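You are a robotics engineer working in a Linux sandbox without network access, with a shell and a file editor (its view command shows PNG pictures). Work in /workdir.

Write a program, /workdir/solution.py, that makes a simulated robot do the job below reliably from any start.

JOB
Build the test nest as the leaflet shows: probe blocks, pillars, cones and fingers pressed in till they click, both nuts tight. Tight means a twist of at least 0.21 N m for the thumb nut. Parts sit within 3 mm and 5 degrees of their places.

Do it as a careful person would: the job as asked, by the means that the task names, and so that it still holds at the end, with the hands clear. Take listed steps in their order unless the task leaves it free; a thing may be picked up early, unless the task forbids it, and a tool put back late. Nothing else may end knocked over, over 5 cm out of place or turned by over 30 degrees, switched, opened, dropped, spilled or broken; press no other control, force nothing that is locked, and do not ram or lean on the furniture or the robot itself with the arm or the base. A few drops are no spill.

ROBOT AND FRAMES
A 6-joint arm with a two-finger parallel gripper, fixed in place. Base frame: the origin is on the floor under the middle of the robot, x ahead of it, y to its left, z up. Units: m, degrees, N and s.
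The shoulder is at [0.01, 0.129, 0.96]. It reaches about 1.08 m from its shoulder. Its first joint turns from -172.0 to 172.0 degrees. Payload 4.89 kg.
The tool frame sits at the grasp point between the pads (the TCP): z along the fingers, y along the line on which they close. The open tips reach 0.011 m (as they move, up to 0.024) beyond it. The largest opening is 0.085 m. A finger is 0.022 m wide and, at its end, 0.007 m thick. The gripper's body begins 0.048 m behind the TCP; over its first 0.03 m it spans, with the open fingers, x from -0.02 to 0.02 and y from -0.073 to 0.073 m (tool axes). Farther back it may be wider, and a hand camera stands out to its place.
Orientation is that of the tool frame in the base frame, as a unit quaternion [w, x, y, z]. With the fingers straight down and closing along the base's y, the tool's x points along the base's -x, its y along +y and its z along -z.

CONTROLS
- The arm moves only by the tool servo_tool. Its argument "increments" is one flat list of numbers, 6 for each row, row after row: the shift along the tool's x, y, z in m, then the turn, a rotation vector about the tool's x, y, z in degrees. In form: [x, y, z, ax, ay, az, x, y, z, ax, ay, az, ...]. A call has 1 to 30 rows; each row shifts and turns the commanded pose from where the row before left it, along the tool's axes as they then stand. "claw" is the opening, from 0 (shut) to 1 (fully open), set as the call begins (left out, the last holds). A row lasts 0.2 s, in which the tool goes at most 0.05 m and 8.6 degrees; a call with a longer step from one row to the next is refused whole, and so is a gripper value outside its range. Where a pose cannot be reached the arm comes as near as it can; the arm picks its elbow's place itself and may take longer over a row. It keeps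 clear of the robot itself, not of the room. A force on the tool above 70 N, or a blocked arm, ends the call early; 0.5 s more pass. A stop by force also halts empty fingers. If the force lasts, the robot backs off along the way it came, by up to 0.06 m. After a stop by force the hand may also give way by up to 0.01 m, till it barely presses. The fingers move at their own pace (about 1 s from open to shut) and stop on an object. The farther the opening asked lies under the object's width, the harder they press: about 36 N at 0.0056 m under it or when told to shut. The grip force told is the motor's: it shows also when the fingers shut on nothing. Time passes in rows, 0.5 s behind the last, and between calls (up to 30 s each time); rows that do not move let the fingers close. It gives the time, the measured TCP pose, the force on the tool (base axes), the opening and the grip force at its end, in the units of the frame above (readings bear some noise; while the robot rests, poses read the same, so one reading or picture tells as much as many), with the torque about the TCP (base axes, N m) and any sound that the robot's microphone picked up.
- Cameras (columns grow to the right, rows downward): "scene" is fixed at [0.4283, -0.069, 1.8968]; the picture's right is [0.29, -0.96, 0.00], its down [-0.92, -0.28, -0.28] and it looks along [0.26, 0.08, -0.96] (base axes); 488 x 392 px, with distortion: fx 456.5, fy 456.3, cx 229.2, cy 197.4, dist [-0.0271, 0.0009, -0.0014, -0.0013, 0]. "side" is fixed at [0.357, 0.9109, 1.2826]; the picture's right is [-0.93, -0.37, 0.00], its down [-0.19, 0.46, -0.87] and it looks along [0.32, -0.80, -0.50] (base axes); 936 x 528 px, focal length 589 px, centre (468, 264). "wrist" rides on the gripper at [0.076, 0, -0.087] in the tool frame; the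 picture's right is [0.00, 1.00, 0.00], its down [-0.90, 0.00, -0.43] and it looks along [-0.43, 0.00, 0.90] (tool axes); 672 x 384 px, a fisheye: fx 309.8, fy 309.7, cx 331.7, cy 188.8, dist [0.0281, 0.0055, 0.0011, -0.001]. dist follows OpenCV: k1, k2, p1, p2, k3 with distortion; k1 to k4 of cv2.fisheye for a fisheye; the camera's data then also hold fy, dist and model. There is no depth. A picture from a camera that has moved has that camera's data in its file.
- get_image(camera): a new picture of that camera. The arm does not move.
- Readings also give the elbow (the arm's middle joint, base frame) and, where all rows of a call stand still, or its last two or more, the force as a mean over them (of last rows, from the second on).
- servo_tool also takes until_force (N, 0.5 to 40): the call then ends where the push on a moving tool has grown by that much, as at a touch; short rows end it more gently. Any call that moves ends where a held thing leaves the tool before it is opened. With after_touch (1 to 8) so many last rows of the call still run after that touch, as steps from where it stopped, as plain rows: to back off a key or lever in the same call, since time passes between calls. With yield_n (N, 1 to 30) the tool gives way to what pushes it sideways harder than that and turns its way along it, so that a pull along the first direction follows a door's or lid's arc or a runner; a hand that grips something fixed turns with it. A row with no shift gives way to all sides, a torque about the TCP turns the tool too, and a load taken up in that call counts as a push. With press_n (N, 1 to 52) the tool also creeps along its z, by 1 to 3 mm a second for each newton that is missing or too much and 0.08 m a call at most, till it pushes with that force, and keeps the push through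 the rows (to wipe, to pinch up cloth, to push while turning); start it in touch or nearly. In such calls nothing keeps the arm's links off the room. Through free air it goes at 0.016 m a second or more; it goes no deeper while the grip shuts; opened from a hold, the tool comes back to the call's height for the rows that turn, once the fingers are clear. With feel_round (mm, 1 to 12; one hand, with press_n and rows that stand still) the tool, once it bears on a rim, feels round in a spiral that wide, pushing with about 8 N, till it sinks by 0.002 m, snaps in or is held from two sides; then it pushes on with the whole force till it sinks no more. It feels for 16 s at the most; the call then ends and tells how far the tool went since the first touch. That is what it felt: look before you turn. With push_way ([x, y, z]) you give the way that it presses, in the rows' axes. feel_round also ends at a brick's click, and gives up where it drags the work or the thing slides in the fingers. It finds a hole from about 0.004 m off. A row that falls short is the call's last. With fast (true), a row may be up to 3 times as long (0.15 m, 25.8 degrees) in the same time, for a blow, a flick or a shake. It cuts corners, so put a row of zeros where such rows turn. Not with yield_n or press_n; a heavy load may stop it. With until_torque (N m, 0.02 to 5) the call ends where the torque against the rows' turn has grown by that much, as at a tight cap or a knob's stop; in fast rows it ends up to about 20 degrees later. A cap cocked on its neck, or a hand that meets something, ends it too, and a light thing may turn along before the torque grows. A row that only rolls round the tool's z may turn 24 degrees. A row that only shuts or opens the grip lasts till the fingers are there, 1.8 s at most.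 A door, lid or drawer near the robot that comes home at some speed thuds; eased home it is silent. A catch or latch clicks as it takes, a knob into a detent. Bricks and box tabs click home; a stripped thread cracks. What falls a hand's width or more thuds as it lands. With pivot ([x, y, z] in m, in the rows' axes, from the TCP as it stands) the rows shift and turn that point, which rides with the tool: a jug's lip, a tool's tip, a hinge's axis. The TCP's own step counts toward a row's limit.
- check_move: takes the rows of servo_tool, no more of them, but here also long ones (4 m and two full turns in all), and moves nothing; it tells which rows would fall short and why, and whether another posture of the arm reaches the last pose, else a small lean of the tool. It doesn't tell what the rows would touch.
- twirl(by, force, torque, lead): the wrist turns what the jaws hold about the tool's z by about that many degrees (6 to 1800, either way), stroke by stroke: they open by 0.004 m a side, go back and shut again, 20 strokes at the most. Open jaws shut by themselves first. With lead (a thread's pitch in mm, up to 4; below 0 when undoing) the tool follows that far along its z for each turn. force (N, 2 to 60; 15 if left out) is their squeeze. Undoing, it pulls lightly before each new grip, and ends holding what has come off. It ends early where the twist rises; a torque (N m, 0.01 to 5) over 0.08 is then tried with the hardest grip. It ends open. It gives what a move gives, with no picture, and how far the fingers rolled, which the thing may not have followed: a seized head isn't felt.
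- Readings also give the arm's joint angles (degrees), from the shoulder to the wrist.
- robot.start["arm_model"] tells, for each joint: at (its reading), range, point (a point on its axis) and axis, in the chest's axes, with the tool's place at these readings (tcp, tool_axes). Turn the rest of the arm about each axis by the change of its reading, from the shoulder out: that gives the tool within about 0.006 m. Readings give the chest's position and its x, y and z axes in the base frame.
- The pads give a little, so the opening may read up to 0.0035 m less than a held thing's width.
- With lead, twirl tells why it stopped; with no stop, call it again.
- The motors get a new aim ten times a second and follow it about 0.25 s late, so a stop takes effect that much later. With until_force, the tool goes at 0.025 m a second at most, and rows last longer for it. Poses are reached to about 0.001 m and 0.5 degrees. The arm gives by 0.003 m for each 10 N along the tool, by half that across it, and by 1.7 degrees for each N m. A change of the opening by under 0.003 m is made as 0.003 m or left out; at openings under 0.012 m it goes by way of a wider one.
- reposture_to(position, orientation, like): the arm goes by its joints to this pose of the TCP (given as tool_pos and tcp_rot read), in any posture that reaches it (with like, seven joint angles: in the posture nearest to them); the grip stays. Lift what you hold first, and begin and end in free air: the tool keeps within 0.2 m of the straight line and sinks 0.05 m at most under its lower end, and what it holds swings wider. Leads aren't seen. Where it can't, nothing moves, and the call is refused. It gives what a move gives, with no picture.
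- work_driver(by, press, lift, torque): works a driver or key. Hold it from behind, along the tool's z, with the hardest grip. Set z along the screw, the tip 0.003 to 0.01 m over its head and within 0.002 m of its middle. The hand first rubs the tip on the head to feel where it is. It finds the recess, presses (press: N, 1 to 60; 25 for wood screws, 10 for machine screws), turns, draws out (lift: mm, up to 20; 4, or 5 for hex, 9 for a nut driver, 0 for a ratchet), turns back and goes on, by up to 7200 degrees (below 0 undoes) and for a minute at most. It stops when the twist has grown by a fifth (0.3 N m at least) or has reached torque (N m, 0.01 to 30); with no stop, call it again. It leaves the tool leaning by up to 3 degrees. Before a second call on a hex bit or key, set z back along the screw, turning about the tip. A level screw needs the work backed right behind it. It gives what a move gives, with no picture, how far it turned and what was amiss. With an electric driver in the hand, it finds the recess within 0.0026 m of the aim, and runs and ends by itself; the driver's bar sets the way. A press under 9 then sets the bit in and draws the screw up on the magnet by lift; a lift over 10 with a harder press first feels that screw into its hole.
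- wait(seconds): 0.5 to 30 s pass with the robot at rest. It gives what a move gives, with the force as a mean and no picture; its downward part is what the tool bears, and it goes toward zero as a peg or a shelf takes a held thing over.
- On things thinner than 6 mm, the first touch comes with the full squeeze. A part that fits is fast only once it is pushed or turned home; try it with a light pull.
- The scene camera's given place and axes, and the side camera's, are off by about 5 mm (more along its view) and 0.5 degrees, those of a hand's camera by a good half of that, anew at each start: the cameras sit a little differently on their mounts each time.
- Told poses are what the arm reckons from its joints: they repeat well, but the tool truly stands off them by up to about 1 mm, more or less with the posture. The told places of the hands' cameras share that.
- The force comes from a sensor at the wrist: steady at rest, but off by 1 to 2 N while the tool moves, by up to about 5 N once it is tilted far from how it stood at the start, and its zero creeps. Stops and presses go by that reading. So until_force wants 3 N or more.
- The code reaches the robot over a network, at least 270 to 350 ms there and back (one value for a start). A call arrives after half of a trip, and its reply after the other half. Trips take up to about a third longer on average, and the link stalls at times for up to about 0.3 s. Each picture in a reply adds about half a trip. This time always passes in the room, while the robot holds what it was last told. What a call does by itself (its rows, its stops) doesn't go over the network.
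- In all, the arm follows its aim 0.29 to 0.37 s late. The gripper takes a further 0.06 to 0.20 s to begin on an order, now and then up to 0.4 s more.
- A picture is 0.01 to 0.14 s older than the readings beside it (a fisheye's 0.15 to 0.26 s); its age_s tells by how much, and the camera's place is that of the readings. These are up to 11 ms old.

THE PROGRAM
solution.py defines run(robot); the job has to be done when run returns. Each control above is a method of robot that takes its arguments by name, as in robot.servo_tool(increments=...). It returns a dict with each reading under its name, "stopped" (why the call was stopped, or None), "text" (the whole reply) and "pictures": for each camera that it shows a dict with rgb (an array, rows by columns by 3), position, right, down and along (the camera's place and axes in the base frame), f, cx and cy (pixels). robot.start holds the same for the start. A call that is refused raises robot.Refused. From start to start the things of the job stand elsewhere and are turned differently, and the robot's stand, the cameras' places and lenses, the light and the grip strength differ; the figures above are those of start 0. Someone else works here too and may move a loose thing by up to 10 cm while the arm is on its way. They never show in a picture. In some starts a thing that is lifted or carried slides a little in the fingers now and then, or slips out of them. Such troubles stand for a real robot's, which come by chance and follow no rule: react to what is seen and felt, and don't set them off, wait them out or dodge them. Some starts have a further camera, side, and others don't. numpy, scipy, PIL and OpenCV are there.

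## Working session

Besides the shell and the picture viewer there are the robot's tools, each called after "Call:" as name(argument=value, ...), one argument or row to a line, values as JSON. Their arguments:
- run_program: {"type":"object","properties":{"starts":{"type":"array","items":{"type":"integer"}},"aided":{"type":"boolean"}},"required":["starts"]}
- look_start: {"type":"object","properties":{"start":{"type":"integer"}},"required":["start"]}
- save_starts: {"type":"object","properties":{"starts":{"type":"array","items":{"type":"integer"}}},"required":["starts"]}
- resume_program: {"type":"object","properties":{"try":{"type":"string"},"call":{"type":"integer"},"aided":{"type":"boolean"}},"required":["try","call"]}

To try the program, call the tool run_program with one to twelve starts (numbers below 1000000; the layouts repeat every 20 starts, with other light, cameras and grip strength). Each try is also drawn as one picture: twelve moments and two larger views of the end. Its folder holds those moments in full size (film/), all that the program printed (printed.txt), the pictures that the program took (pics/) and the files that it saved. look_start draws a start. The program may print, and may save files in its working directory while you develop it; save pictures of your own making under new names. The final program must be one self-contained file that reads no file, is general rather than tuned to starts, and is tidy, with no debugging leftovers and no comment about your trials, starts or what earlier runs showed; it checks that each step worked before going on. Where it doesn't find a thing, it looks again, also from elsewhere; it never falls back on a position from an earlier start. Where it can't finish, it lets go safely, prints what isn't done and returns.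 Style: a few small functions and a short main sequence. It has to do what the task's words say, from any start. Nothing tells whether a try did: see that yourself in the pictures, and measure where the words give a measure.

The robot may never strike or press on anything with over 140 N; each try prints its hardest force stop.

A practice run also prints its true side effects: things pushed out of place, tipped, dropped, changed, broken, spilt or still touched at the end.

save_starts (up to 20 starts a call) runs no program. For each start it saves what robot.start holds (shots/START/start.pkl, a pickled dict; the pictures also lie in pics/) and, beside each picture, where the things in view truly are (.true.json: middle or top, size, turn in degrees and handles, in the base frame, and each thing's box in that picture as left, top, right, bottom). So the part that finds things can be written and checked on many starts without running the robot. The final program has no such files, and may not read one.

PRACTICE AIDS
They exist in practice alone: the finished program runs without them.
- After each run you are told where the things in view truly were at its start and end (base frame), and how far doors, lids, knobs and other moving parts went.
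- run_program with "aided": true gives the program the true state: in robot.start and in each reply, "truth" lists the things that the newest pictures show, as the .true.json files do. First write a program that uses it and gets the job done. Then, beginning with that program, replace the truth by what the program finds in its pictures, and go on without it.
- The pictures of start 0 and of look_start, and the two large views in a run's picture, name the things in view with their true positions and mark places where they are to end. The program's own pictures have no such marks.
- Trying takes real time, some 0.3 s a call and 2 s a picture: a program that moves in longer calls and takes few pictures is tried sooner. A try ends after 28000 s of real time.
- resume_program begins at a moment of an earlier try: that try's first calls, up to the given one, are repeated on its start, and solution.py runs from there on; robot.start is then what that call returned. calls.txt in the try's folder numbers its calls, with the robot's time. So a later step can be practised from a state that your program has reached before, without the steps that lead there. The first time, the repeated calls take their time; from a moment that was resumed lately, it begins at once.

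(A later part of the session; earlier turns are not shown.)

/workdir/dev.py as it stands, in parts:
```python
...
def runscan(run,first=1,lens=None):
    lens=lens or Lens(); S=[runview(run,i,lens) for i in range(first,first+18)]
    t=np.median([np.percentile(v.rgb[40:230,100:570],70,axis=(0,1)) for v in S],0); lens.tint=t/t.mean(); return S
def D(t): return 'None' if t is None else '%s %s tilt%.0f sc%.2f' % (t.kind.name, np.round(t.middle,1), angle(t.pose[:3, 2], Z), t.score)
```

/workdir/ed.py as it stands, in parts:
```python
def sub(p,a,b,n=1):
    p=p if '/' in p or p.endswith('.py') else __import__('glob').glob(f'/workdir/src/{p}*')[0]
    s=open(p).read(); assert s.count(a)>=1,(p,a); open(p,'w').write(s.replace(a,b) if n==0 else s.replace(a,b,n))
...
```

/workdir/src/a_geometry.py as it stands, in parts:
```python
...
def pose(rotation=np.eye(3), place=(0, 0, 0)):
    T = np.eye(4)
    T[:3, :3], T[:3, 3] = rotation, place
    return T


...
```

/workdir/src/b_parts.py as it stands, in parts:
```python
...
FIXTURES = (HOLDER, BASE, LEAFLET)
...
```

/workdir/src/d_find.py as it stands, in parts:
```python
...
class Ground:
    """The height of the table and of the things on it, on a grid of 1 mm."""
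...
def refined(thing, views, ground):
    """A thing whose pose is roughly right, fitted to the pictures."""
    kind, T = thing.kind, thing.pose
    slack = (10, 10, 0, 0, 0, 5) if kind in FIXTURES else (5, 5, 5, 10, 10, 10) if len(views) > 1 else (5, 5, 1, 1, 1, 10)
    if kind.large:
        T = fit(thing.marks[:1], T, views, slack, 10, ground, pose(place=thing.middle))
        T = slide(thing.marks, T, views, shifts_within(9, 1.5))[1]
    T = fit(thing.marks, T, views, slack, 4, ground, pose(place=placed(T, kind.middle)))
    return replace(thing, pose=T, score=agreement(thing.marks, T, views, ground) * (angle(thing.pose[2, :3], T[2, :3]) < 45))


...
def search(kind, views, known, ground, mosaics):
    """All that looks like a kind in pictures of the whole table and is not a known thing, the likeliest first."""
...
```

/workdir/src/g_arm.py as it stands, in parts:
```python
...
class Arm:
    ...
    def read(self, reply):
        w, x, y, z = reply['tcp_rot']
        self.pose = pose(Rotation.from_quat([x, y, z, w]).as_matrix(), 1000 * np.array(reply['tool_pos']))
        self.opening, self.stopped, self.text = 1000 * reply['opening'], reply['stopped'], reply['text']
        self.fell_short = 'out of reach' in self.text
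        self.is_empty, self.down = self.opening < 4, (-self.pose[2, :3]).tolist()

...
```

```bash
cd /workdir && cat src/i_handle.py; cat harness.py; cat build.py
```

```text
# ------------------------------------------------------------------ handling a part

RACK = {RED: [shift(-75, 30) @ turn(Z, 90)], BLUE: [shift(-5, 30)], YELLOW: [shift(70, 30)],
        PILLAR: [shift(*p) for p in PILLAR_RACK], CONE: [shift(*p) for p in BLOCK_RACK + PILLAR_RACK],
        FINGER: [shift(*p, 52) for p in FINGER_RACK]}
FREE_SPOTS = [shift(x, y) for y in (-5, -70) for x in (0, 50, -50)]
ROD_TOP = 98
NUT_TRAVEL = 8  # from where a nut rests on its rod to where it is tight
FIRM = 0.4  # the worth of a grasp that is good enough as it is


@dataclass
class Move:
    thing: Thing
    grasp: Grasp
    host: Thing        # what it is put on
    goal: np.ndarray   # its pose there, in the host's frame
    rise: float        # how far over that pose it hangs free
    finish: callable


def turnings(kind):
    return [turn(Z, yaw) for yaw in (range(0, 360, 15) if is_round(kind) else (0,) if kind.hold else (0, 180))]


def entry(kind, seat):
    """How far over its seat a part begins to engage."""
    if kind in (CARRIER, SLEEVE, BAR, NUT):
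        return ROD_TOP - seat[2, 3]
    return CONE.top if kind is BOARD else kind.peg_length


def plan(cell, thing, host, goals, goal_up, margin, steepest, rise, finish, rough=False):
    kind = thing.kind
    candidates = list(plate_grasps(kind) if kind.hold else grasps(thing, goal_up, margin, steepest, rough))
    for grasp in candidates if cell.missed(thing) else ():
        gaps = norm(grasp.pads(thing.pose)[:, None] - cell.misses, axis=2)
        grasp.worth -= np.interp(gaps, (3, 5, 28), (0.2, 0.08, 0)).sum()
    choice = choose_grasp(thing, [host.pose @ goal for goal in goals], cell.ground(thing), candidates, rise)
    return choice and Move(thing, choice[0], host, inv(host.pose) @ choice[1], rise, finish)


def best_of(moves):
    return max(filter(None, moves), key=lambda move: move.grasp.worth, default=None)


def vacant(cell, thing, spots, room):
    """Those places on the holder that have nothing near them."""
    holder, ground = cell.one(HOLDER), cell.ground(thing)
    return [spot for spot in spots if ground.at(placed(holder.pose @ spot, disc(room, 0)), 15).max() < (holder.pose @ spot)[2, 3] + 3
            and norm(placed(holder.pose @ spot, (0, 0, 0))[:2] - thing.middle[:2]) > 5]


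def is_askew(thing):
    """Whether a thing leans on something, so that its tilt is not well known."""
    up = abs(thing.pose[2, :3])
    return thing.kind is not FINGER and up.max() < 0.995 and not (is_round(thing.kind) and up[2] < 0.05)


def plan_fitting(cell, thing, host, seat):
    """The move that takes a part to its seat. One with pegs may be stood up on the way."""
    kind = thing.kind
    if thing.pose[2, 2] > 0.8:
        margin, steepest = 2.5, angle(thing.pose[:3, 2], Z) + (0.5 if kind is NUT else 21)
    elif kind.pegs and kind is not FINGER and not cell.unclicked:
        margin, steepest = 1.5, 86
    else:
        return None
    finish = press_in if kind.pegs else screw_on if kind is NUT else lower_on
    return plan(cell, thing, host, [seat @ R for R in turnings(kind)], Z, margin, steepest, entry(kind, seat) + 14, finish)


def plan_standing(cell, thing):
    """The move that stands a part up on the holder."""
    kind = thing.kind
    spots = vacant(cell, thing, RACK.get(kind, FREE_SPOTS), 10)
    goals = [spot @ R for spot in spots for R in turnings(kind)]
    return plan(cell, thing, cell.one(HOLDER), goals, Z, 1 - 0.63 * kind.peg_length, 76, kind.peg_length + 14, set_down)


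def toppled_top(cell, bar):
    """The top of a bar that stands on its edge: the face turned away from the rest that it has toppled off."""
    base = cell.one(BASE).middle
    rest = min((p for p in cell.clutter if norm(p - bar.middle) < 70), key=lambda p: norm(p - base), default=base)
    return Z * np.sign(bar.pose[:3, 2] @ (bar.middle - rest))


def lying_sides(cell, thing):
    """Those of a thing's directions that may point up when it is laid down. A bar is let go past its tipping point."""
    up = thing.pose[2, :3]
    if thing.kind is BAR:
        return [unit(Y * np.sign(up[1]) + 0.84 * toppled_top(cell, thing))]
    if is_round(thing.kind):
        return [unit(up * (1, 1, 0))] if abs(up[2]) < 0.9 else [X, Y, -X, -Y]
    return [Y * np.sign(up[1])] if abs(up[1]) > 0.5 else [Y, -Y]


def plan_laying(cell, thing, rough=False):
    """The move that lays a part on the holder, if possible well turned for standing it up."""
    kind, holder = thing.kind, cell.one(HOLDER)
    spots = [shift(0, -40)] if kind.large else vacant(cell, thing, FREE_SPOTS, 15)[:2]
    for yaws in [(0, 180)] if kind.large else [(0, 30, -30, 60, -60), (90, -90, 180)]:
        moves = []
        for side in lying_sides(cell, thing):
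            level = unit(np.cross(side, Z))
            lying = np.array([level, np.cross(side, level), side])
            rest = pose(lying, -lying @ kind.middle + Z * np.ptp(kind.solids[0] @ side) / 2)
            goals = [spot @ turn(Z, yaw) @ rest for spot in spots for yaw in yaws]
            moves.append(plan(cell, thing, holder, goals, side, 0.5, 55, 25, set_down, rough))
        if any(moves):
            return best_of(moves)
    return None


def plan_next(cell, thing, host, seat):
    """The next move for a part: to its seat if it can be held well for that, else onto the holder."""
    kind, onward = thing.kind, None
    if kind.large or not is_askew(thing):
        onward = plan_fitting(cell, thing, cell.one(host), seat)
        if kind.hold or onward and (thing.pose[2, 2] > 0.8 or onward.grasp.worth > FIRM):
            return onward
        onward = best_of([onward, None if kind.large else plan_standing(cell, thing)])
    if onward and (is_upright(thing) or onward.grasp.worth > FIRM or covers(cell.one(HOLDER), thing.middle, -20)):
        return onward
    laying = plan_laying(cell, thing)
    if onward and not (laying and laying.grasp.worth > onward.grasp.worth + 0.2):
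        return onward
    return laying or plan_laying(cell, thing, rough=True)


# ------------------------------------------------------------------ carrying moves out

def pick(cell, move):
    """Take a thing as planned and lift it clear."""
    arm, thing, grasp = cell.arm, move.thing, move.grasp
    T = thing.pose @ grasp.hold
    arm.grip(grasp.opening)
    cell.go(backed_off(T, 32), cell.ground())
    if arm.feel_to(T):
        arm.move(backed_off(arm.pose, 1))
    short = arm.pose[2, 3] - T[2, 3]
    reached = short < (5.5 if thing.kind.hold else 3.5 if is_round(thing.kind) and not cell.missed(thing) else 7)
    if reached:
        arm.grip(0)
    if not reached or not (5 if grasp.rough else grasp.width - 4.5) < arm.opening < grasp.width + 2:
        trouble = f'shut to {arm.opening:.1f} mm on' if reached else f'stopped {short:.0f} mm short of'
        cell.misses += list(grasp.pads(thing.pose))
        arm.grip(grasp.opening)
        arm.move(backed_off(arm.pose, 45))
        raise Setback(f'the fingers {trouble} the {thing.kind.name}')
    cell.things.remove(thing)
    cell.held = replace(thing, pose=inv(grasp.hold @ twist(between(T, arm.pose) * (1, 0, 1, 0, 1, 0))))
    arm.move(raised(arm.pose, 20 + thing.kind.peg_length * is_upright(thing)))


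def aim(cell, move):
    """Hang the held thing over its goal and see whether it has slid. Gives the tool's pose for that goal."""
    arm, held, goal = cell.arm, cell.held, move.host.pose @ move.goal
    cell.go(raised(goal @ inv(held.pose), move.rise), cell.ground())
    if arm.is_empty:
        raise Setback(f'the {held.kind.name} has slipped out')
    views, T, pads = [cell.picture()], arm.pose @ held.pose, arm.pose @ shift(z=tip(arm.opening) - 5)
    seen, plain = fit(held.marks, T, views, (1.5, 0.3, 3, 0, 1, 0), 8, frame=pads), held.kind in (CARRIER, BAR)
    for reach in (8, 4) if plain else ():
        seen = fit(held.marks, seen, views, (2, 1, 2, 2, 2, 0.5), reach, frame=pads)
    if (plain or norm(seen[:3, 3] - T[:3, 3]) > 2.5) and agreement(held.marks, seen, views) > 0.55:
        held.pose = inv(arm.pose) @ seen
    return goal @ inv(held.pose)


def let_go(cell, move, seated):
    """Open the fingers, note that the held thing is at its goal, and draw the hand up."""
    arm, thing = cell.arm, replace(cell.held, pose=move.host.pose @ move.goal, seated=seated, score=1)
    if arm.is_empty:
        raise Setback(f'the {thing.kind.name} has slipped out')
    arm.grip(move.grasp.opening)
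    cell.things.append(thing)
    cell.held = None
    clear = backed_off(arm.pose, max(move.rise, 45))
    if not arm.follow(steps(arm.pose, clear, 40)):
        arm.follow(steps(arm.pose, clear, 10))
    return thing


def set_down(cell, move):
    arm, depth = cell.arm, move.thing.kind.peg_length * (move.goal[2, 2] > 0.9)
    T = aim(cell, move)
    arm.move(raised(T, depth + 4))
    arm.feel_to(raised(T, move.grasp.short - 1), 4)
    for nudge in (lambda: arm.feel_to(raised(T, move.grasp.short - 1), 6), lambda: arm.press(10, feel=3)):
        if depth and arm.pose[2, 3] - T[2, 3] > (depth + move.grasp.short) / 2 and not arm.is_empty:
            nudge()
    let_go(cell, move, False)


def press_in(cell, move):
    arm = cell.arm
    for feel in (4, 6):
        T = aim(cell, move)
        arm.move(raised(T, move.rise - 11))
        if arm.press(25, feel) or abs(arm.pose[2, 3] - T[2, 3]) < 2.5 and not arm.is_empty and arm.press(34, 1):
            arm.is_empty, cell.unclicked = False, 0
            let_go(cell, move, True)
            return
        arm.move(raised(arm.pose, move.rise))
    cell.unclicked += 1
    raise Setback(f'the {move.thing.kind.name} did not click')


def levelled(cell, height):
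    """The tool's pose at a height that holds the held thing upright, over where it now is."""
    T = aligned(cell.arm.pose @ cell.held.pose, Z, Z) @ inv(cell.held.pose)
    return raised(T, height - T[2, 3])


def lower_on(cell, move):
    """Thread a part onto its guides, feeling for the way wherever it catches."""
    arm, kind = cell.arm, cell.held.kind
    T = aim(cell, move)
    arm.move(raised(T, move.rise - 10))
    floor, stalls = T[2, 3] + move.grasp.short, 0
    for _ in range(14):
        before = arm.pose[2, 3]
        arm.feel_to(levelled(cell, floor - 1), 4)
        if arm.pose[2, 3] < floor + 2.5 or arm.is_empty:
            return check_seat(cell, let_go(cell, move, True))
        if kind.large:
            arm.wiggle(1.8 + 0.8 * (stalls % 4))
        else:
            arm.press(10)
        stalls = stalls + 1 if before - arm.pose[2, 3] < 2 or arm.pose[2, 3] > T[2, 3] + move.rise - 19 else 0
    arm.move(levelled(cell, T[2, 3] + move.rise))
    raise Setback(f'the {kind.name} did not go down')


def sits_at(thing, T):
    """Whether a thing lies at a pose, or at one that comes to the same."""
    turned = min(norm(between(T @ R, thing.pose)[3:]) for R in turnings(thing.kind))
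    return norm(thing.middle - placed(T, thing.kind.middle)) < 3.5 and turned < (10 if is_round(thing.kind) else 4.5)


def check_seat(cell, thing):
    """Look whether a plate lies where it was let go. If it does not, it counts as loose again."""
    if not thing.kind.large:
        return
    known = cell.things
    found = cell.inspect(thing, 0.55)
    if found and not sits_at(found, thing.pose):
        found.seated = False
        raise Setback(f'the {thing.kind.name} does not sit right')
    cell.things = known


def screw_on(cell, move):
    arm = cell.arm
    T = aim(cell, move)
    arm.move(raised(T, move.rise - 10))
    arm.feel_to(raised(T, 3), 4)
    if arm.pose[2, 3] - T[2, 3] > 9 and not arm.is_empty:
        arm.press(8)
        arm.move(levelled(cell, arm.pose[2, 3]))
    if arm.is_empty or not 2 < arm.pose[2, 3] - T[2, 3] < 12.5:
        arm.move(raised(T, move.rise))
        raise Setback('the thumb nut did not go onto its rod')
    start, travel = arm.pose[2, 3], 0
    for _ in range(8):
        rolled, tight = arm.twirl(1800)
        travel += rolled / 360 * NUT_PITCH
        if tight and travel > 0.75 * NUT_TRAVEL:
            let_go(cell, move, True)
            return
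        if tight:
            travel -= abs(arm.twirl(-360)[0]) / 360 * NUT_PITCH
        arm.feel_to(levelled(cell, start - min(travel, NUT_TRAVEL)))
    let_go(cell, move, False)
    raise Unfinished('the thumb nut does not get tight')


def put_back(cell, move):
    """Return the held thing to where it was taken from, or else lower it until it touches and let it go."""
    arm, holder = cell.arm, cell.one(HOLDER)
    with suppress(Setback):
        set_down(cell, replace(move, host=holder, goal=inv(holder.pose) @ move.thing.pose,
                               rise=24 + move.thing.kind.peg_length, grasp=replace(move.grasp, short=0)))
    if cell.held and not arm.is_empty:
        arm.feel_to(raised(arm.pose, TABLE - arm.pose[2, 3]))
        arm.grip(move.grasp.opening)
        arm.follow(steps(arm.pose, backed_off(arm.pose, 60), 20))


def find_fallen(cell):
    """Look for the thing that has left the hand, first under it and then everywhere."""
    thing, cell.held = replace(cell.held, pose=cell.arm.pose @ cell.held.pose), None
    thing.pose = raised(thing.pose, cell.ground().at(thing.middle) + 8 - thing.middle[2])
    if not cell.inspect(thing):
        cell.survey()


def carry_out(cell, move):
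    try:
        pick(cell, move)
        move.finish(cell, move)
    except Setback:
        if cell.held and not cell.arm.is_empty:
            put_back(cell, move)
        if cell.held:
            find_fallen(cell)
        raise


# ================= dev harness
import sys, pickle, time, base64, traceback
np.set_printoptions(precision=1, suppress=True, linewidth=200)
_KINDS = {k.name: k for k in LARGE_KINDS + SMALL_KINDS}
_S = dict(calls=0, pics=0, t=0, step=-1)
_CAP = 5000
_STD = ('t','tool_pos','tcp_rot','wrist_force','ft_torque','opening','grip_force','joint angles','elbow','chest position','chest axes',"joints allow a turn about the tool's z of")
def _ser(ts): return [(t.kind.name, [s.marks is t.marks for s in t.kind.stances].index(True), t.pose, float(t.score), t.seated) for t in ts]
def _des(L): return [Thing(_KINDS[a], _KINDS[a].stances[i].marks, T, s, se) for a, i, T, s, se in L]
def _d(t): return 'None' if t is None else '%s %s tilt%.0f yaw%.0f sc%.2f' % (t.kind.name, t.middle, angle(t.pose[:3, 2], Z), np.degrees(np.arctan2(*t.pose[1::-1, 0 if is_upright(t) else 2])), t.score)
class _Robot:
    def __init__(s, r): s.r = r; s.start = r.start; s.Refused = r.Refused
    def __getattr__(s, name):
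        def f(**kw):
            _S['calls'] += 1
            if time.time() - _S['t0'] > _CAP and _S['step'] < 18: raise KeyboardInterrupt('cap time')
            o = getattr(s.r, name)(**kw)
            if name == 'get_image':
                _S['pics'] += 1; _S['truth'] = o.get('truth'); return o
            _S['t'] = o['t']
            extra = [l for l in o['text'].split('\n') if l.split(':')[0] not in _STD]
            k = {a: b for a, b in kw.items() if a not in ('increments', 'push_way')}
            if 'claw' in k: k['claw'] = round(k['claw'] * 85, 1)
            print('   %s c%d t%.0f n%d %s p%s F%s M%s o%.1f %s %s' % ('.' if not k and not extra else '-', _S['calls'], o['t'], len(kw.get('increments', ())) // 6, k or '', 1000 * np.array(o['tool_pos']), o['wrist_force'], o['ft_torque'], 1000 * o['opening'], o['stopped'] or '', ' | '.join(extra)))
            return o
        return f
def _wrap(owner, name, after):
    f = getattr(owner, name) if owner else globals()[name]
    def g(*a, **k):
        r = f(*a, **k); after(r, *a, **k); return r
    setattr(owner, name, g) if owner else globals().__setitem__(name, g)
_LOG = []
def _state(cell): return dict(things=_ser(cell.things), hints=_ser(cell.hints), clutter=np.float32(cell.clutter), mount=cell.lens.mount, tint=cell.lens.tint, misses=cell.misses, unclicked=cell.unclicked)
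def _pic(v, cell):
    v.n = _S['pics']; pickle.dump(dict(rgb=v.rgb, told=v.told, focal=v.focal, middle=v.middle, bend=v.bend, free=np.packbits(v.free), state={k: x for k, x in _state(cell).items() if k != 'clutter'}, held=_ser([cell.held]) if cell.held else None, tool=cell.arm.pose, opening=cell.arm.opening), open('p%d.pkl' % v.n, 'wb'))
_wrap(Cell, 'picture', _pic)
_inspect = Cell.inspect
def _insp(cell, t, *a):
    d = _d(t); r = _inspect(cell, t, *a)
    print('  inspect p%d' % _S['pics'], d, '->', _d(r), '' if r else '(%s)' % _d(_S.get('ident'))); pickle.dump(_ser([r] if r else []), open('r%d.pkl' % _S['pics'], 'wb')); _tr(r)
    return r
Cell.inspect = _insp
_wrap(None, 'identify', lambda r, *a: _S.__setitem__('ident', r))
_track = Cell.track
def _trk(cell, views):
    A = [cell.one(k).pose for k in (HOLDER, BASE)]; _track(cell, views)
    for k, T in zip((HOLDER, BASE), A):
        if not np.allclose(T, cell.one(k).pose): print('  track', k.name, between(T, cell.one(k).pose))
Cell.track = _trk
def _cap(name, n):
    _S[name] = _S.get(name, 0) + 1
    if _S[name] > n: raise KeyboardInterrupt('cap ' + name)
_wrap(Cell, 'survey', lambda *a: _cap('surveys', 5))
_wrap(Cell, 'survey', lambda r, cell, *a: print('  survey p%d mount' % _S['pics'], between(np.eye(4), cell.lens.mount), *['\n    ' + _d(t) for t in cell.things], '\n    hints', [(t.kind.name, round(float(t.score), 2)) for t in cell.hints]))
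_carry = carry_out
def carry_out(cell, m):
    _logmove(m); _cap('moves%d' % _S['step'], 10); _carry(cell, m)
_logmove = (lambda m: print('  move', m.thing.kind.name, m.finish.__name__, 'goal', m.goal[:3, 3], 'up%.1f' % m.goal[2, 2], 'rough' * m.grasp.rough, 'w%.0f worth%.2f short%.1f spread%d' % (m.grasp.width, m.grasp.worth, m.grasp.short, m.grasp.spread), 'pick tilt%.0f cam%.1f' % (angle((m.thing.pose @ m.grasp.hold)[:3, 2], -Z), (m.thing.pose @ m.grasp.hold)[2, 0]), 'slant%.0f' % angle((m.goal @ m.grasp.hold)[:3, 2], -Z), 'at', (m.thing.pose @ m.grasp.hold)[:3, 3]))
_aim = aim
_wrap(None, 'fit', lambda r, marks, T, views, *a, **k: _S.__setitem__('fit', (marks, T, r, views)))
def aim(cell, move, *a):
    T = _aim(cell, move, *a); m, A, B, V = _S['fit']
    print('  aim p%d held' % _S['pics'], between(A, B), 'sc%.2f>%.2f' % (agreement(m, A, V), agreement(m, B, V)), 'T', T[:3, 3])
    _tr(replace(cell.held, pose=A))
    pickle.dump(_ser([replace(cell.held, pose=cell.arm.pose @ cell.held.pose), move.host]), open('r%d.pkl' % _S['pics'], 'wb'))
    return T
def _tr(t):
    if t is None or not _S.get('truth'): return
    P = placed(t.pose, np.concatenate(t.kind.solids)); c = (P.min(0) + P.max(0)) / 2
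    L = [x for x in _S['truth'] if t.kind.name.split()[0] in x['name']]
    if L:
        x = min(L, key=lambda x: norm(1000 * np.array(x['centre']) - c)); print('  truth', x['name'], 1000 * np.array(x['centre']) - c, 'tilt', x.get('tilt'), 'size', x.get('size'))
_install = install
def install(cell, kind, *a):
    _S['step'] += 1
    if _S['step'] < _FROM: return
    print('STEP %d %s c%d t%.0f real%.0f cpu%.0f' % (_S['step'], kind.name, _S['calls'], _S['t'], time.time() - _S['t0'], time.process_time()))
    pickle.dump((_state(cell), _S['calls'], _S['pics']), open('state%d.pkl' % _S['step'], 'wb'))
    if _S['step'] >= _TO: raise KeyboardInterrupt
    return _install(cell, kind, *a)
if _STATE:
    _survey = Cell.survey
    def _load(cell, *a):
        st, _S['calls'], _ = pickle.loads(base64.b64decode(_STATE))
        cell.things, cell.hints, cell.clutter = _des(st['things']), _des(st['hints']), st['clutter']
        cell.misses, cell.unclicked = st.get('misses', []), st.get('unclicked', 0)
        for k in FIXTURES: cell.one(k).seated = True
        cell.lens.mount, cell.lens.tint, cell.lens.calibrated = st['mount'], st['tint'], True
        Cell.survey = _survey
    Cell.survey = _load
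_run = run
def run(robot):
    out = sys.stdout; sys.stdout = open('out.txt', 'w', buffering=1); _S['t0'] = time.time(); end = 'end'
    try:
        _run(_Robot(robot))
    except KeyboardInterrupt as e:
        end = str(e) or end
    except Exception as e:
        end = repr(e); isinstance(e, Setback) or traceback.print_exc(file=sys.stdout)
    if robot.start.get('truth'):
        o = robot.get_image(camera='wrist'); pickle.dump(o.get('truth'), open('endtruth.pkl', 'wb'))
    print('END step %d t%.0f real%.0f cpu%.0f %s' % (_S['step'], _S['t'], time.time() - _S['t0'], time.process_time(), end))
    sys.stdout = out; print('step', _S['step'], end)
"""build.py final | dev [to] | resume RUN STEP [to]"""
import sys,glob,base64,pickle
src=''.join(open(f).read() for f in sorted(glob.glob('/workdir/src/*.py')))
a=[x for x in sys.argv[1:] if x!='x']; EXTRA='x' in sys.argv
if a[0]!='final':
    state,fr=None,0
    if a[0]=='resume':
        raw=open(f'/workdir/runs/{a[1]}/state{a[2]}.pkl','rb').read(); state=base64.b64encode(raw).decode(); fr=int(a[2]); print('call',pickle.loads(raw)[1]); a=a[2:]
    src+=f'\n_STATE,_FROM,_TO={state!r},{fr},{int(a[1]) if len(a)>1 else 99}\n'+(open('/workdir/extra.py').read() if EXTRA else '')+open('/workdir/harness.py').read()
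compile(src,'s','exec'); open('/workdir/solution.py','w').write(src)
```

```bash
cd /workdir && cat dev.py; echo ------; cat t17.py; echo ------; cat t47.py; echo ------; cat t48.py; echo -----; cat ed.py; echo ----; cat lg.py; cat show.py; cat extra.py
```

```text
import pickle,json,glob,sys,time
exec(''.join(open(f).read() for f in sorted(glob.glob('/workdir/src/[a-y]_*.py'))))
np.set_printoptions(precision=2,suppress=True,linewidth=220)
TRUTH=json.load(open('/workdir/data/truth.json'))
def load(n,lens=None):
    L=pickle.load(open(f'/workdir/data/{n}.pkl','rb')); lens=lens or Lens()
    V=[]
    for l in L:
        v=View(l['pic'],lens,l['o']['opening']*1000); v.tag=l.get('tag',''); V.append(v)
    return V
def truth(n,name): return [t for t in TRUTH[str(n)] if name in t['name']]
def draw(view,items,centre=None,half=60,size=360,text=''):
    if centre is None: im=view.rgb.copy(); s=1; o=np.zeros(2)
    else:
        c=view.pixels(np.array(centre)).round().astype(int); o=c-half; s=size/(2*half)
        c=np.clip(c,-50,720)
        im=np.pad(view.rgb,((500,500),(500,500),(0,0)))[c[1]-half+500:c[1]+half+500,c[0]-half+500:c[0]+half+500]
        im=cv2.resize(im,(size,size),interpolation=cv2.INTER_CUBIC)
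    for marks,T in items:
        for sh,(P,uv,n) in outline(marks,T,view).items():
            e=edge_strength(view,sh,uv,n)
            for p,k in zip((uv-o+.5)*s-.5,e): cv2.circle(im,tuple((p*16).astype(int)),16,(0,255,0) if k>.5 else (255,0,255),-1,cv2.LINE_AA,4)
    cv2.putText(im,text,(4,16),0,.5,(255,255,0),2);cv2.putText(im,text,(4,16),0,.5,(0,0,0),1)
    return im
def sheet(ims,cols,out='/workdir/v/a.jpg'):
    ims=list(ims)
    while len(ims)%cols: ims.append(ims[0]*0)
    cv2.imwrite(out,np.vstack([np.hstack(ims[i:i+cols]) for i in range(0,len(ims),cols)])[:,:,::-1],[1,90])
MOUNTS=pickle.load(open('/workdir/data/mounts.pkl','rb'))
def loadc(n): return load(n,Lens(MOUNTS[n]))
def closeups(V,name): return [(v,1000*np.array(eval(v.tag[v.tag.index('['):]))) for v in V if name in v.tag and '[' in v.tag]
def patch(view,T,w,h,res):
    u=(np.arange(int(w/res))+.5)*res-w/2; v=h/2-(np.arange(int(h/res))+.5)*res
    P=placed(T,np.stack(np.broadcast_arrays(u[None],v[:,None],0),-1))
    return cv2.remap(view.rgb,np.float32(view.pixels(P)),None,cv2.INTER_CUBIC)
def grid(im,res,step=5):
    im=np.ascontiguousarray(im); h,w=im.shape[:2]
    for i in range(-60,61):
        for j in range(-60,61):
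            x,y=int(w/2+i*step/res),int(h/2-j*step/res)
            if 0<=x<w and 0<=y<h: cv2.circle(im,(x,y),2 if i==0 or j==0 else 1,(255,0,255),-1)
    return im
KINDS={k.name:k for k in (HOLDER,BASE,CARRIER,BOARD,LEAFLET,BAR,RED,BLUE,YELLOW,NUT,PILLAR,SLEEVE,FINGER,CONE)}
def loadk(n): return [Thing(KINDS[a],KINDS[a].stances[i].marks,T,s) for a,i,T,s in pickle.load(open(f'/workdir/data/k{n}.pkl','rb'))]
def loads(n):
    V=loadc(n); S=[v for v in V if v.tag=='survey']
    t=np.median([np.percentile(v.rgb[40:230,100:570],70,axis=(0,1)) for v in S],0); V[0].lens.tint=t/t.mean()
    return V,S
def topview(S,things,g=None,step=1.1):
    im,P=mosaic(S,g or Ground([t for t in things if t.kind.large and t.kind is not LEAFLET]),8,step); im=np.ascontiguousarray(np.clip(im[::-1,::-1]*190,0,255).astype(np.uint8))
    for t in things:
        for s in t.kind.solids:
            c=placed(t.pose,s); uv=np.c_[P[0,-1,1]-c[:,1],P[-1,0,0]-c[:,0]]/step
            cv2.polylines(im,[cv2.convexHull(np.int32(uv*16))],True,(255,0,255),1,cv2.LINE_AA,4)
        cv2.putText(im,'%s%.0f'%(t.kind.name[:2],t.score*100),tuple(np.int32(uv.max(0))),0,.45,(200,0,0),1,cv2.LINE_AA)
    return im
def des(L): return [Thing(KINDS[a],KINDS[a].stances[i].marks,T,s,se) for a,i,T,s,se in L]
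def runview(run,i,lens=None):
    d=pickle.load(open(glob.glob(f'/workdir/runs/{run}*/p{i}.pkl')[0],'rb')); v=View.__new__(View)
    v.rgb,v.told,v.focal,v.middle,v.bend,v.shades=d['rgb'],d['told'],d['focal'],d['middle'],d['bend'],{}
    v.free=np.unpackbits(d['free']).reshape(v.rgb.shape[:2]); v.lens=lens or Lens(d['state']['mount'],d['state']['tint'])
    v.things=des(d['state']['things']); v.tool=d['tool']; v.opening=d['opening']; v.held=d['held'] and des(d['held'])[0]
    return v
def result(run,i): return des(pickle.load(open(glob.glob(f'/workdir/runs/{run}*/r{i}.pkl')[0],'rb')))
def runscan(run,first=1,lens=None):
    lens=lens or Lens(); S=[runview(run,i,lens) for i in range(first,first+18)]
    t=np.median([np.percentile(v.rgb[40:230,100:570],70,axis=(0,1)) for v in S],0); lens.tint=t/t.mean(); return S
def D(t): return 'None' if t is None else '%s %s tilt%.0f sc%.2f' % (t.kind.name, np.round(t.middle,1), angle(t.pose[:3, 2], Z), t.score)
------
# kinematic mock: checks planning and routes on the cached layouts
exec(open('dev.py').read()); exec(open('src/z_main.py').read())
import traceback
class Mock:
    class Refused(Exception): pass
    def __init__(s,n):
        s.start=pickle.load(open(f'shots/{n}/start.pkl','rb')); s.T=Arm(s).pose; s.o=85; s.t=0; s.pics=0; s.cell=None; s.width=0; s.floor=-1
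    def reply(s,text='',stopped=None):
        x,y,z,w=Rotation.from_matrix(s.T[:3,:3]).as_quat()
        return dict(tcp_rot=[w,x,y,z],tool_pos=s.T[:3,3]/1000,opening=s.o/1000,stopped=stopped,text=text,wrist_force=[0,0,0],ft_torque=[0,0,0],t=s.t)
    def servo_tool(s,increments,claw=None,**k):
        R=np.reshape(increments,(-1,6)); assert len(R)<=30; s.t+=.2*len(R)+.85
        for r in R:
            assert norm(r[:3])<=.05 and (norm(r[3:])<=8.6), r
            s.T=s.T@twist(r*(1000,1000,1000,1,1,1))
            if not in_reach(s.T): print('[unreach',joints_for(s.T).round(),[f.name for f in traceback.extract_stack()][2:-3],end=']')
        if claw is not None: s.o=max(claw*85,s.width if claw==0 and s.T[2,3]<s.zgrip+3 else 0); s.t+=.5
        return s.reply('heard: snap' if 'press_n' in k else '')
    def twirl(s,**k): s.t+=200; return dict(s.reply('rose to the torque'),**{'fingers rolled':2300})
    def get_image(s,camera): s.pics+=1; s.t+=.5; return dict(pictures=dict(wrist=s.start['pictures']['wrist']))
fit=lambda m,T,*a,**k:T
agreement=lambda *a,**k:1
def identify(t,*a):
    if t.kind is BAR and 30<angle(t.pose[:3,2],Z)<150 and t.score==1 and not 80<angle(t.pose[:3,2],Z)<100: t=likely_poses(t,None)[1]; t.pose[2,3]=755
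    return replace(t,score=1)
_pick=pick
def pick(cell,move):
    r=cell.arm.robot; r.width=move.grasp.width; r.zgrip=(move.thing.pose@move.grasp.hold)[2,3]; _pick(cell,move); r.zgrip=-1; r.moves+=1
def nosurvey(*a): raise Setback('stuck')
Cell.survey=nosurvey
Cell.track=lambda *a:None
def setup(n):
    K=[t for t in loadk(n+100) if t.score>.56 and not(t.kind is BAR and n in(11,13,19)) and not (t.kind is CONE and t.middle[2]>756) or t.kind is BASE]
    for t in K:
        if t.kind is FINGER: t.pose[2,3]=807
    r=Mock(n); r.zgrip=-1; r.moves=0; c=Cell(r); c.things=K; c.clutter=dark_clutter(loads(n)[1],K)
    return r,c
if __name__=='__main__':
  for n in map(int,sys.argv[1:]):
    r,c=setup(n); t0=time.time(); print(n,end=': '); K=c.things; c.things=[]
    print('scan',len(c.scan(0)),end=' '); c.things=K; p=r.pics; c.calibrate(); print('cal',r.pics-p,end=' ')
    for kind,host,seat in STEPS:
        if not c.loose(kind) or not any(t.kind is host for t in c.things): continue
        try:
            b=c.seated(kind)
            for i in range(4):
                advance(c,kind,host,seat)
                if c.seated(kind)>b: break
            else: raise Setback('loop')
        except (Setback,Unfinished) as e:
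            print('[%s: %s @%s]'%(kind.name,e,[f.name for f in traceback.extract_tb(e.__traceback__)][1:-1]),end=' ')
            if c.held: c.things.append(replace(c.held,pose=c.one(host).pose@seat,seated=True)); c.held=None
            else: t=c.loose(kind)[0]; t.pose=c.one(host).pose@seat; t.seated=True
    print('t%.0f moves%d pics%d cpu%.0fs'%(r.t,r.moves,r.pics,time.time()-t0),flush=True)
------
exec(open('dev.py').read())
import glob
R=sorted(glob.glob('runs/015_*')+glob.glob('runs/017_*')+glob.glob('runs/020_*')+glob.glob('runs/018_*')+glob.glob('runs/019_*'))[int(sys.argv[1])::2]
for d in R:
    if not glob.glob(d+'/p18.pkl'): continue
    f=sorted(glob.glob(d+'/state*.pkl'))
    if not f: print(d,'nostate'); continue
    st=pickle.load(open(f[0],'rb'))[0]; K=des(st['things'])
    out=[]
    S=runscan(d.split('/')[1],1); known=[]; mos={}
    for k in (HOLDER,BASE):
        L=[t for t in K if t.kind is k][0]
        F=search(k,S,known,Ground([]),mos); known+=F[:1]
        ok=[t.score for t in F if norm(t.middle-L.middle)<25]; bad=[t.score for t in F if norm(t.middle-L.middle)>=25]
        out.append('%.2f/%.2f'%(max(ok,default=0),max(bad,default=0)))
    print(d[5:],*out,flush=True)
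------
exec(open('dev.py').read())
ims=[]
for first in (1,19):
    S=runscan('021_start98',first); g=Ground([]); mos={}; known=[]
    for k in FIXTURES:
        F=search(k,S,known,g,mos); print([D(t) for t in F[:2]]); known+=F[:1] if F and F[0].score>.44 else []
    ims.append(np.clip(mos[(24,3)][0][::-1,::-1]*190,0,255).astype(np.uint8))
sheet(ims,2)
-----
def sub(p,a,b,n=1):
    p=p if '/' in p or p.endswith('.py') else __import__('glob').glob(f'/workdir/src/{p}*')[0]
    s=open(p).read(); assert s.count(a)>=1,(p,a); open(p,'w').write(s.replace(a,b) if n==0 else s.replace(a,b,n))
def cut(p,a,b,new):
    p=p if '/' in p or p.endswith('.py') else __import__('glob').glob(f'/workdir/src/{p}*')[0]
    s=open(p).read(); i=s.index(a); j=s.index(b,i) if b else len(s); open(p,'w').write(s[:i]+new+s[j:])
----
"""lg.py RUN [from_step [to_step]] [-q (no calls) | -v (all calls)]"""
import sys,re,glob
a=[x for x in sys.argv[1:] if x[0]!='-']; q='-q' in sys.argv; v='-v' in sys.argv
lo=int(a[1]) if len(a)>1 else -1; hi=int(a[2]) if len(a)>2 else 99
for f in sorted(glob.glob(f'/workdir/runs/{a[0]}*/out.txt')):
    print('==',f.split('/')[-2]); st=-1; seen=''
    for l in open(f):
        l=l.rstrip()
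        if l.startswith('STEP'): st=int(l.split()[1])
        if not lo<=st<=hi and not l.startswith('END'): continue
        if l.startswith(('  File','    ~','    ^','Traceback')): continue
        m=re.search(r'hardest press of base, trunk or arm so far: \d+ N( \| stops so far: \d+)?|stops so far: \d+',l)
        if m:
            l=l.replace(m.group(0),'' if m.group(0)==seen else 'HIT stopped '+m.group(0)[-28:]); seen=m.group(0)
        l=re.sub(r'(stopped in row \d+: [^|]*?) *(\|.*)? \1',r'\1 \2',l).replace('the tool went since the first touch','went')
        if re.match(r'   [.-] c\d',l):
            if not v and "'until_force': 5" in l and ' n11 ' in l and 'stopped' not in l: continue
            if q: continue
            if not v and not re.search(r"until|press|stopped|heard|'claw': 0.0|by",l): continue
            if not v and "'claw': 0.0" in l and ' o0.0' in l and 'stopped' not in l: continue
        l=re.sub(r'mean force: \[.*?\]','',l); l=re.sub(r'; the commanded pose (is now the measured one|now lies on the row.*?got)','',l)
        l=l.replace('the force on the tool changed by as much as was asked','TOUCH').replace('stopped in row','r').replace('np.float64','').replace("'",'').replace('it sank and bears again, or is held from two sides','SANK')
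        if not v: l=re.sub(r' M\[.*?\]','',l)
        print(re.sub(r' +',' ',l)[:260])
"""show.py RUN p1 p2 ...  [h=half]: crops round the result of each picture"""
exec(open('/workdir/dev.py').read())
ims=[];run=sys.argv[1];half=90;size=450;cols=3
for a in sys.argv[2:]:
    if a[0]=='h': half=int(a[1:]); continue
    if a[0]=='s': size=int(a[1:]); continue
    if a[0]=='c': cols=int(a[1:]); continue
    if '_' in a: run=a; continue
    i=int(a); v=runview(run,i)
    try: R=result(run,i)
    except IndexError:
        try: R=result(run,i+1)
        except IndexError: R=[]
    if half==0:
        im=draw(v,[(t.marks,t.pose) for t in R],text=a); im[v.free==0]=im[v.free==0]*.8+(40,0,0); ims.append(im)
    else: ims.append(draw(v,[(t.marks,t.pose) for t in R],R[0].middle if R else placed(v.pose,(0,-24,173)),half,size,run[-4:]+' '+a))
sheet(ims,min(cols,len(ims)))

_NUTS=[]
_let_go=let_go
def let_go(cell, move, seated):
    if move.thing.kind is NUT and seated: _NUTS.append(cell.arm.pose)
    return _let_go(cell, move, seated)
_install0=install
def install(cell, kind, *a):
    _install0(cell, kind, *a)
    if cell.seated(FINGER)==2:
        arm=cell.arm
        for T in _NUTS:
            arm.grip(38); cell.go(raised(T,40),cell.ground()); arm.move(T)
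            r=arm.call('twirl',by=90,force=20,torque=0.21,lead=1.25)
            print('RECHECK',r['fingers rolled'],r['text'].replace('\n',' | ')[-330:])
            arm.grip(38); arm.move(raised(T,45))
```

```bash
cd /workdir && cp -r src src_021 && python - <<'EOF'
from ed import *
sub('d_',"""    slack = (10, 10, 0, 0, 0, 5) if kind in FIXTURES else (5, 5, 5, 10, 10, 10) if len(views) > 1 else (5, 5, 1, 1, 1, 10)
""","""    if kind in FIXTURES:
        slack = (10, 10, 0 if views[0].lens.calibrated else 5, 0, 0, 5)
    else:
        slack = (5, 5, 5, 10, 10, 10) if len(views) > 1 else (5, 5, 1, 1, 1, 10)
""")
EOF
cat > t52.py <<'EOF'
exec(open('dev.py').read())
for run,first in [('021_start98',1),('021_start98',19),('018_start46',1),('021_start80',1),('021_start93',1)]:
    S=runscan(run,first); g=Ground([]); mos={}; known=[]
    print(run,first)
    for k in FIXTURES:
        F=search(k,S,known,g,mos); print('  ',[(D(t),round(t.pose[2,3],1)) for t in F[:2]]); known+=F[:1] if F and F[0].score>.44 else []
EOF
export OMP_NUM_THREADS=1; timeout 500 python t52.py; ls runs | tail -30 | tr '\n' ' '; grep -h "survey p" runs/02[01]_*/out.txt | cut -c1-90
```

```text
021_start98 1
   [('holder [557.  359.7 755.6] tilt0 sc0.82', np.float64(763.1))]
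   [('base [617.7  77.7 758.9] tilt0 sc0.87', np.float64(769.4)), ('base [ 639.  -188.   746.3] tilt0 sc0.25', np.float64(756.8))]
   [('leaflet [871.1  64.1 881.7] tilt0 sc0.91', np.float64(752.3)), ('leaflet [ 747.7 -146.5  871. ] tilt0 sc0.37', np.float64(741.6))]
021_start98 19
   [('holder [557.2 358.3 755.6] tilt0 sc0.85', np.float64(763.1))]
   [('base [617.8  77.1 758.6] tilt0 sc0.83', np.float64(769.1)), ('base [343.9  48.4 751.9] tilt0 sc0.17', np.float64(762.4))]
   [('leaflet [870.7  64.3 878.1] tilt0 sc0.77', np.float64(748.7)), ('leaflet [721.8   4.8 870. ] tilt0 sc0.44', np.float64(740.6))]
018_start46 1
   [('holder [606.7 360.5 750.1] tilt0 sc0.90', np.float64(757.6))]
   [('base [683.7 104.1 754.1] tilt0 sc0.77', np.float64(764.6))]
   [('leaflet [914.7  23.8 876.8] tilt0 sc0.90', np.float64(747.4)), ('leaflet [797.8 508.7 876.1] tilt0 sc0.63', np.float64(746.7))]
021_start80 1
   [('holder [704.8 364.3 754.9] tilt0 sc0.80', np.float64(762.4))]
   [('base [771.1  62.1 757.8] tilt0 sc0.80', np.float64(768.3))]
   [('leaflet [993.8  76.  880.8] tilt0 sc0.90', np.float64(751.4)), ('leaflet [ 827.6 -440.1  873.8] tilt0 sc0.15', np.float64(744.3))]
021_start93 1
   [('holder [653.2 208.9 744.5] tilt0 sc0.75', np.float64(752.0))]
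   [('base [695.7 -86.7 747.3] tilt0 sc0.88', np.float64(757.8))]
   [('leaflet [ 970.5 -122.6  870.6] tilt0 sc0.88', np.float64(741.2)), ('leaflet [618.1  80.7 873. ] tilt0 sc0.48', np.float64(743.6))]
019_start46 019_start48 019_start54 019_start55 019_start56 019_start57 020_start60 020_start62 020_start63 020_start64 020_start65 020_start68 020_start70 020_start71 020_start76 020_start77 020_start78 020_start79 021_start80 021_start81 021_start83 021_start86 021_start87 021_start89 021_start91 021_start92 021_start93 021_start94 021_start95 021_start98   survey p26 mount [-1.2  2.4  3.3 -0.2  0.1  0.1] 
  survey p26 mount [-5.4 -1.2 -3.5 -0.2 -0.4  0.1] 
  survey p26 mount [-0.2 -3.1 -0.1 -0.1 -0.2 -0.2] 
  survey p91 mount [-0.2 -3.1 -0.1 -0.1 -0.2 -0.2] 
  survey p134 mount [-0.2 -3.1 -0.1 -0.1 -0.2 -0.2] 
  survey p26 mount [ 2.6  3.2  0.4  0.1 -0.3  0.1] 
  survey p157 mount [ 2.6  3.2  0.4  0.1 -0.3  0.1] 
  survey p189 mount [ 2.6  3.2  0.4  0.1 -0.3  0.1] 
  survey p26 mount [-1.5  2.3  2.3 -0.2  0.3  0. ] 
  survey p26 mount [ 3.8 -0.3  2.6  0.1  0.2  0.1] 
  survey p26 mount [ 1.9 -3.2  1.5 -0.1  0.2  0. ] 
  survey p26 mount [-0.9  0.2  4.8 -0.   0.1  0. ] 
  survey p57 mount [-0.9  0.2  4.8 -0.   0.1  0. ] 
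  survey p26 mount [-0.6  2.3 -2.9 -0.1  0.1  0. ] 
  survey p26 mount [-0.9 -3.1 -2.9 -0.4  0.  -0. ] 
  survey p26 mount [-0.   0.8  4.9 -0.2  0.   0.2] 
  survey p44 mount [-0.2 -1.8 -6.2 -0.3  0.2 -0. ] 
  survey p140 mount [-0.2 -1.8 -6.2 -0.3  0.2 -0. ] 
  survey p26 mount [ 1.6  2.   7.9 -0.2 -0.   0. ] 
  survey p26 mount [ 1.8  0.3 -6.6 -0.1 -0.2 -0. ] 
  survey p26 mount [ 0.9  0.9  2.1  0.   0.1 -0. ] 
  survey p26 mount [-1.   1.7  2.  -0.   0.1  0.1] 
  survey p91 mount [-1.   1.7  2.  -0.   0.1  0.1] 
  survey p26 mount [-0.4  3.1  5.9 -0.1  0.1  0.1] 
  survey p93 mount [-0.4  3.1  5.9 -0.1  0.1  0.1] 
  survey p26 mount [-0.1  3.7 -2.7  0.   0.   0.1] 
  survey p26 mount [-1.4  0.4  2.6  0.3 -0.1 -0.2] 
  survey p26 mount [ 1.4 -0.3  5.3 -0.2  0.1  0.1] 
  survey p170 mount [ 1.4 -0.3  5.3 -0.2  0.1  0.1] 
  survey p211 mount [ 1.4 -0.3  5.3 -0.2  0.1  0.1] 
  survey p26 mount [ 1.9 -1.4 -3.3 -0.2  0.1  0.2] 
  survey p26 mount [-0.6 -1.7 -1.1 -0.1 -0.   0. ] 
  survey p26 mount [ 1.6 -1.6  1.9  0.4  0.1 -0.1] 
```

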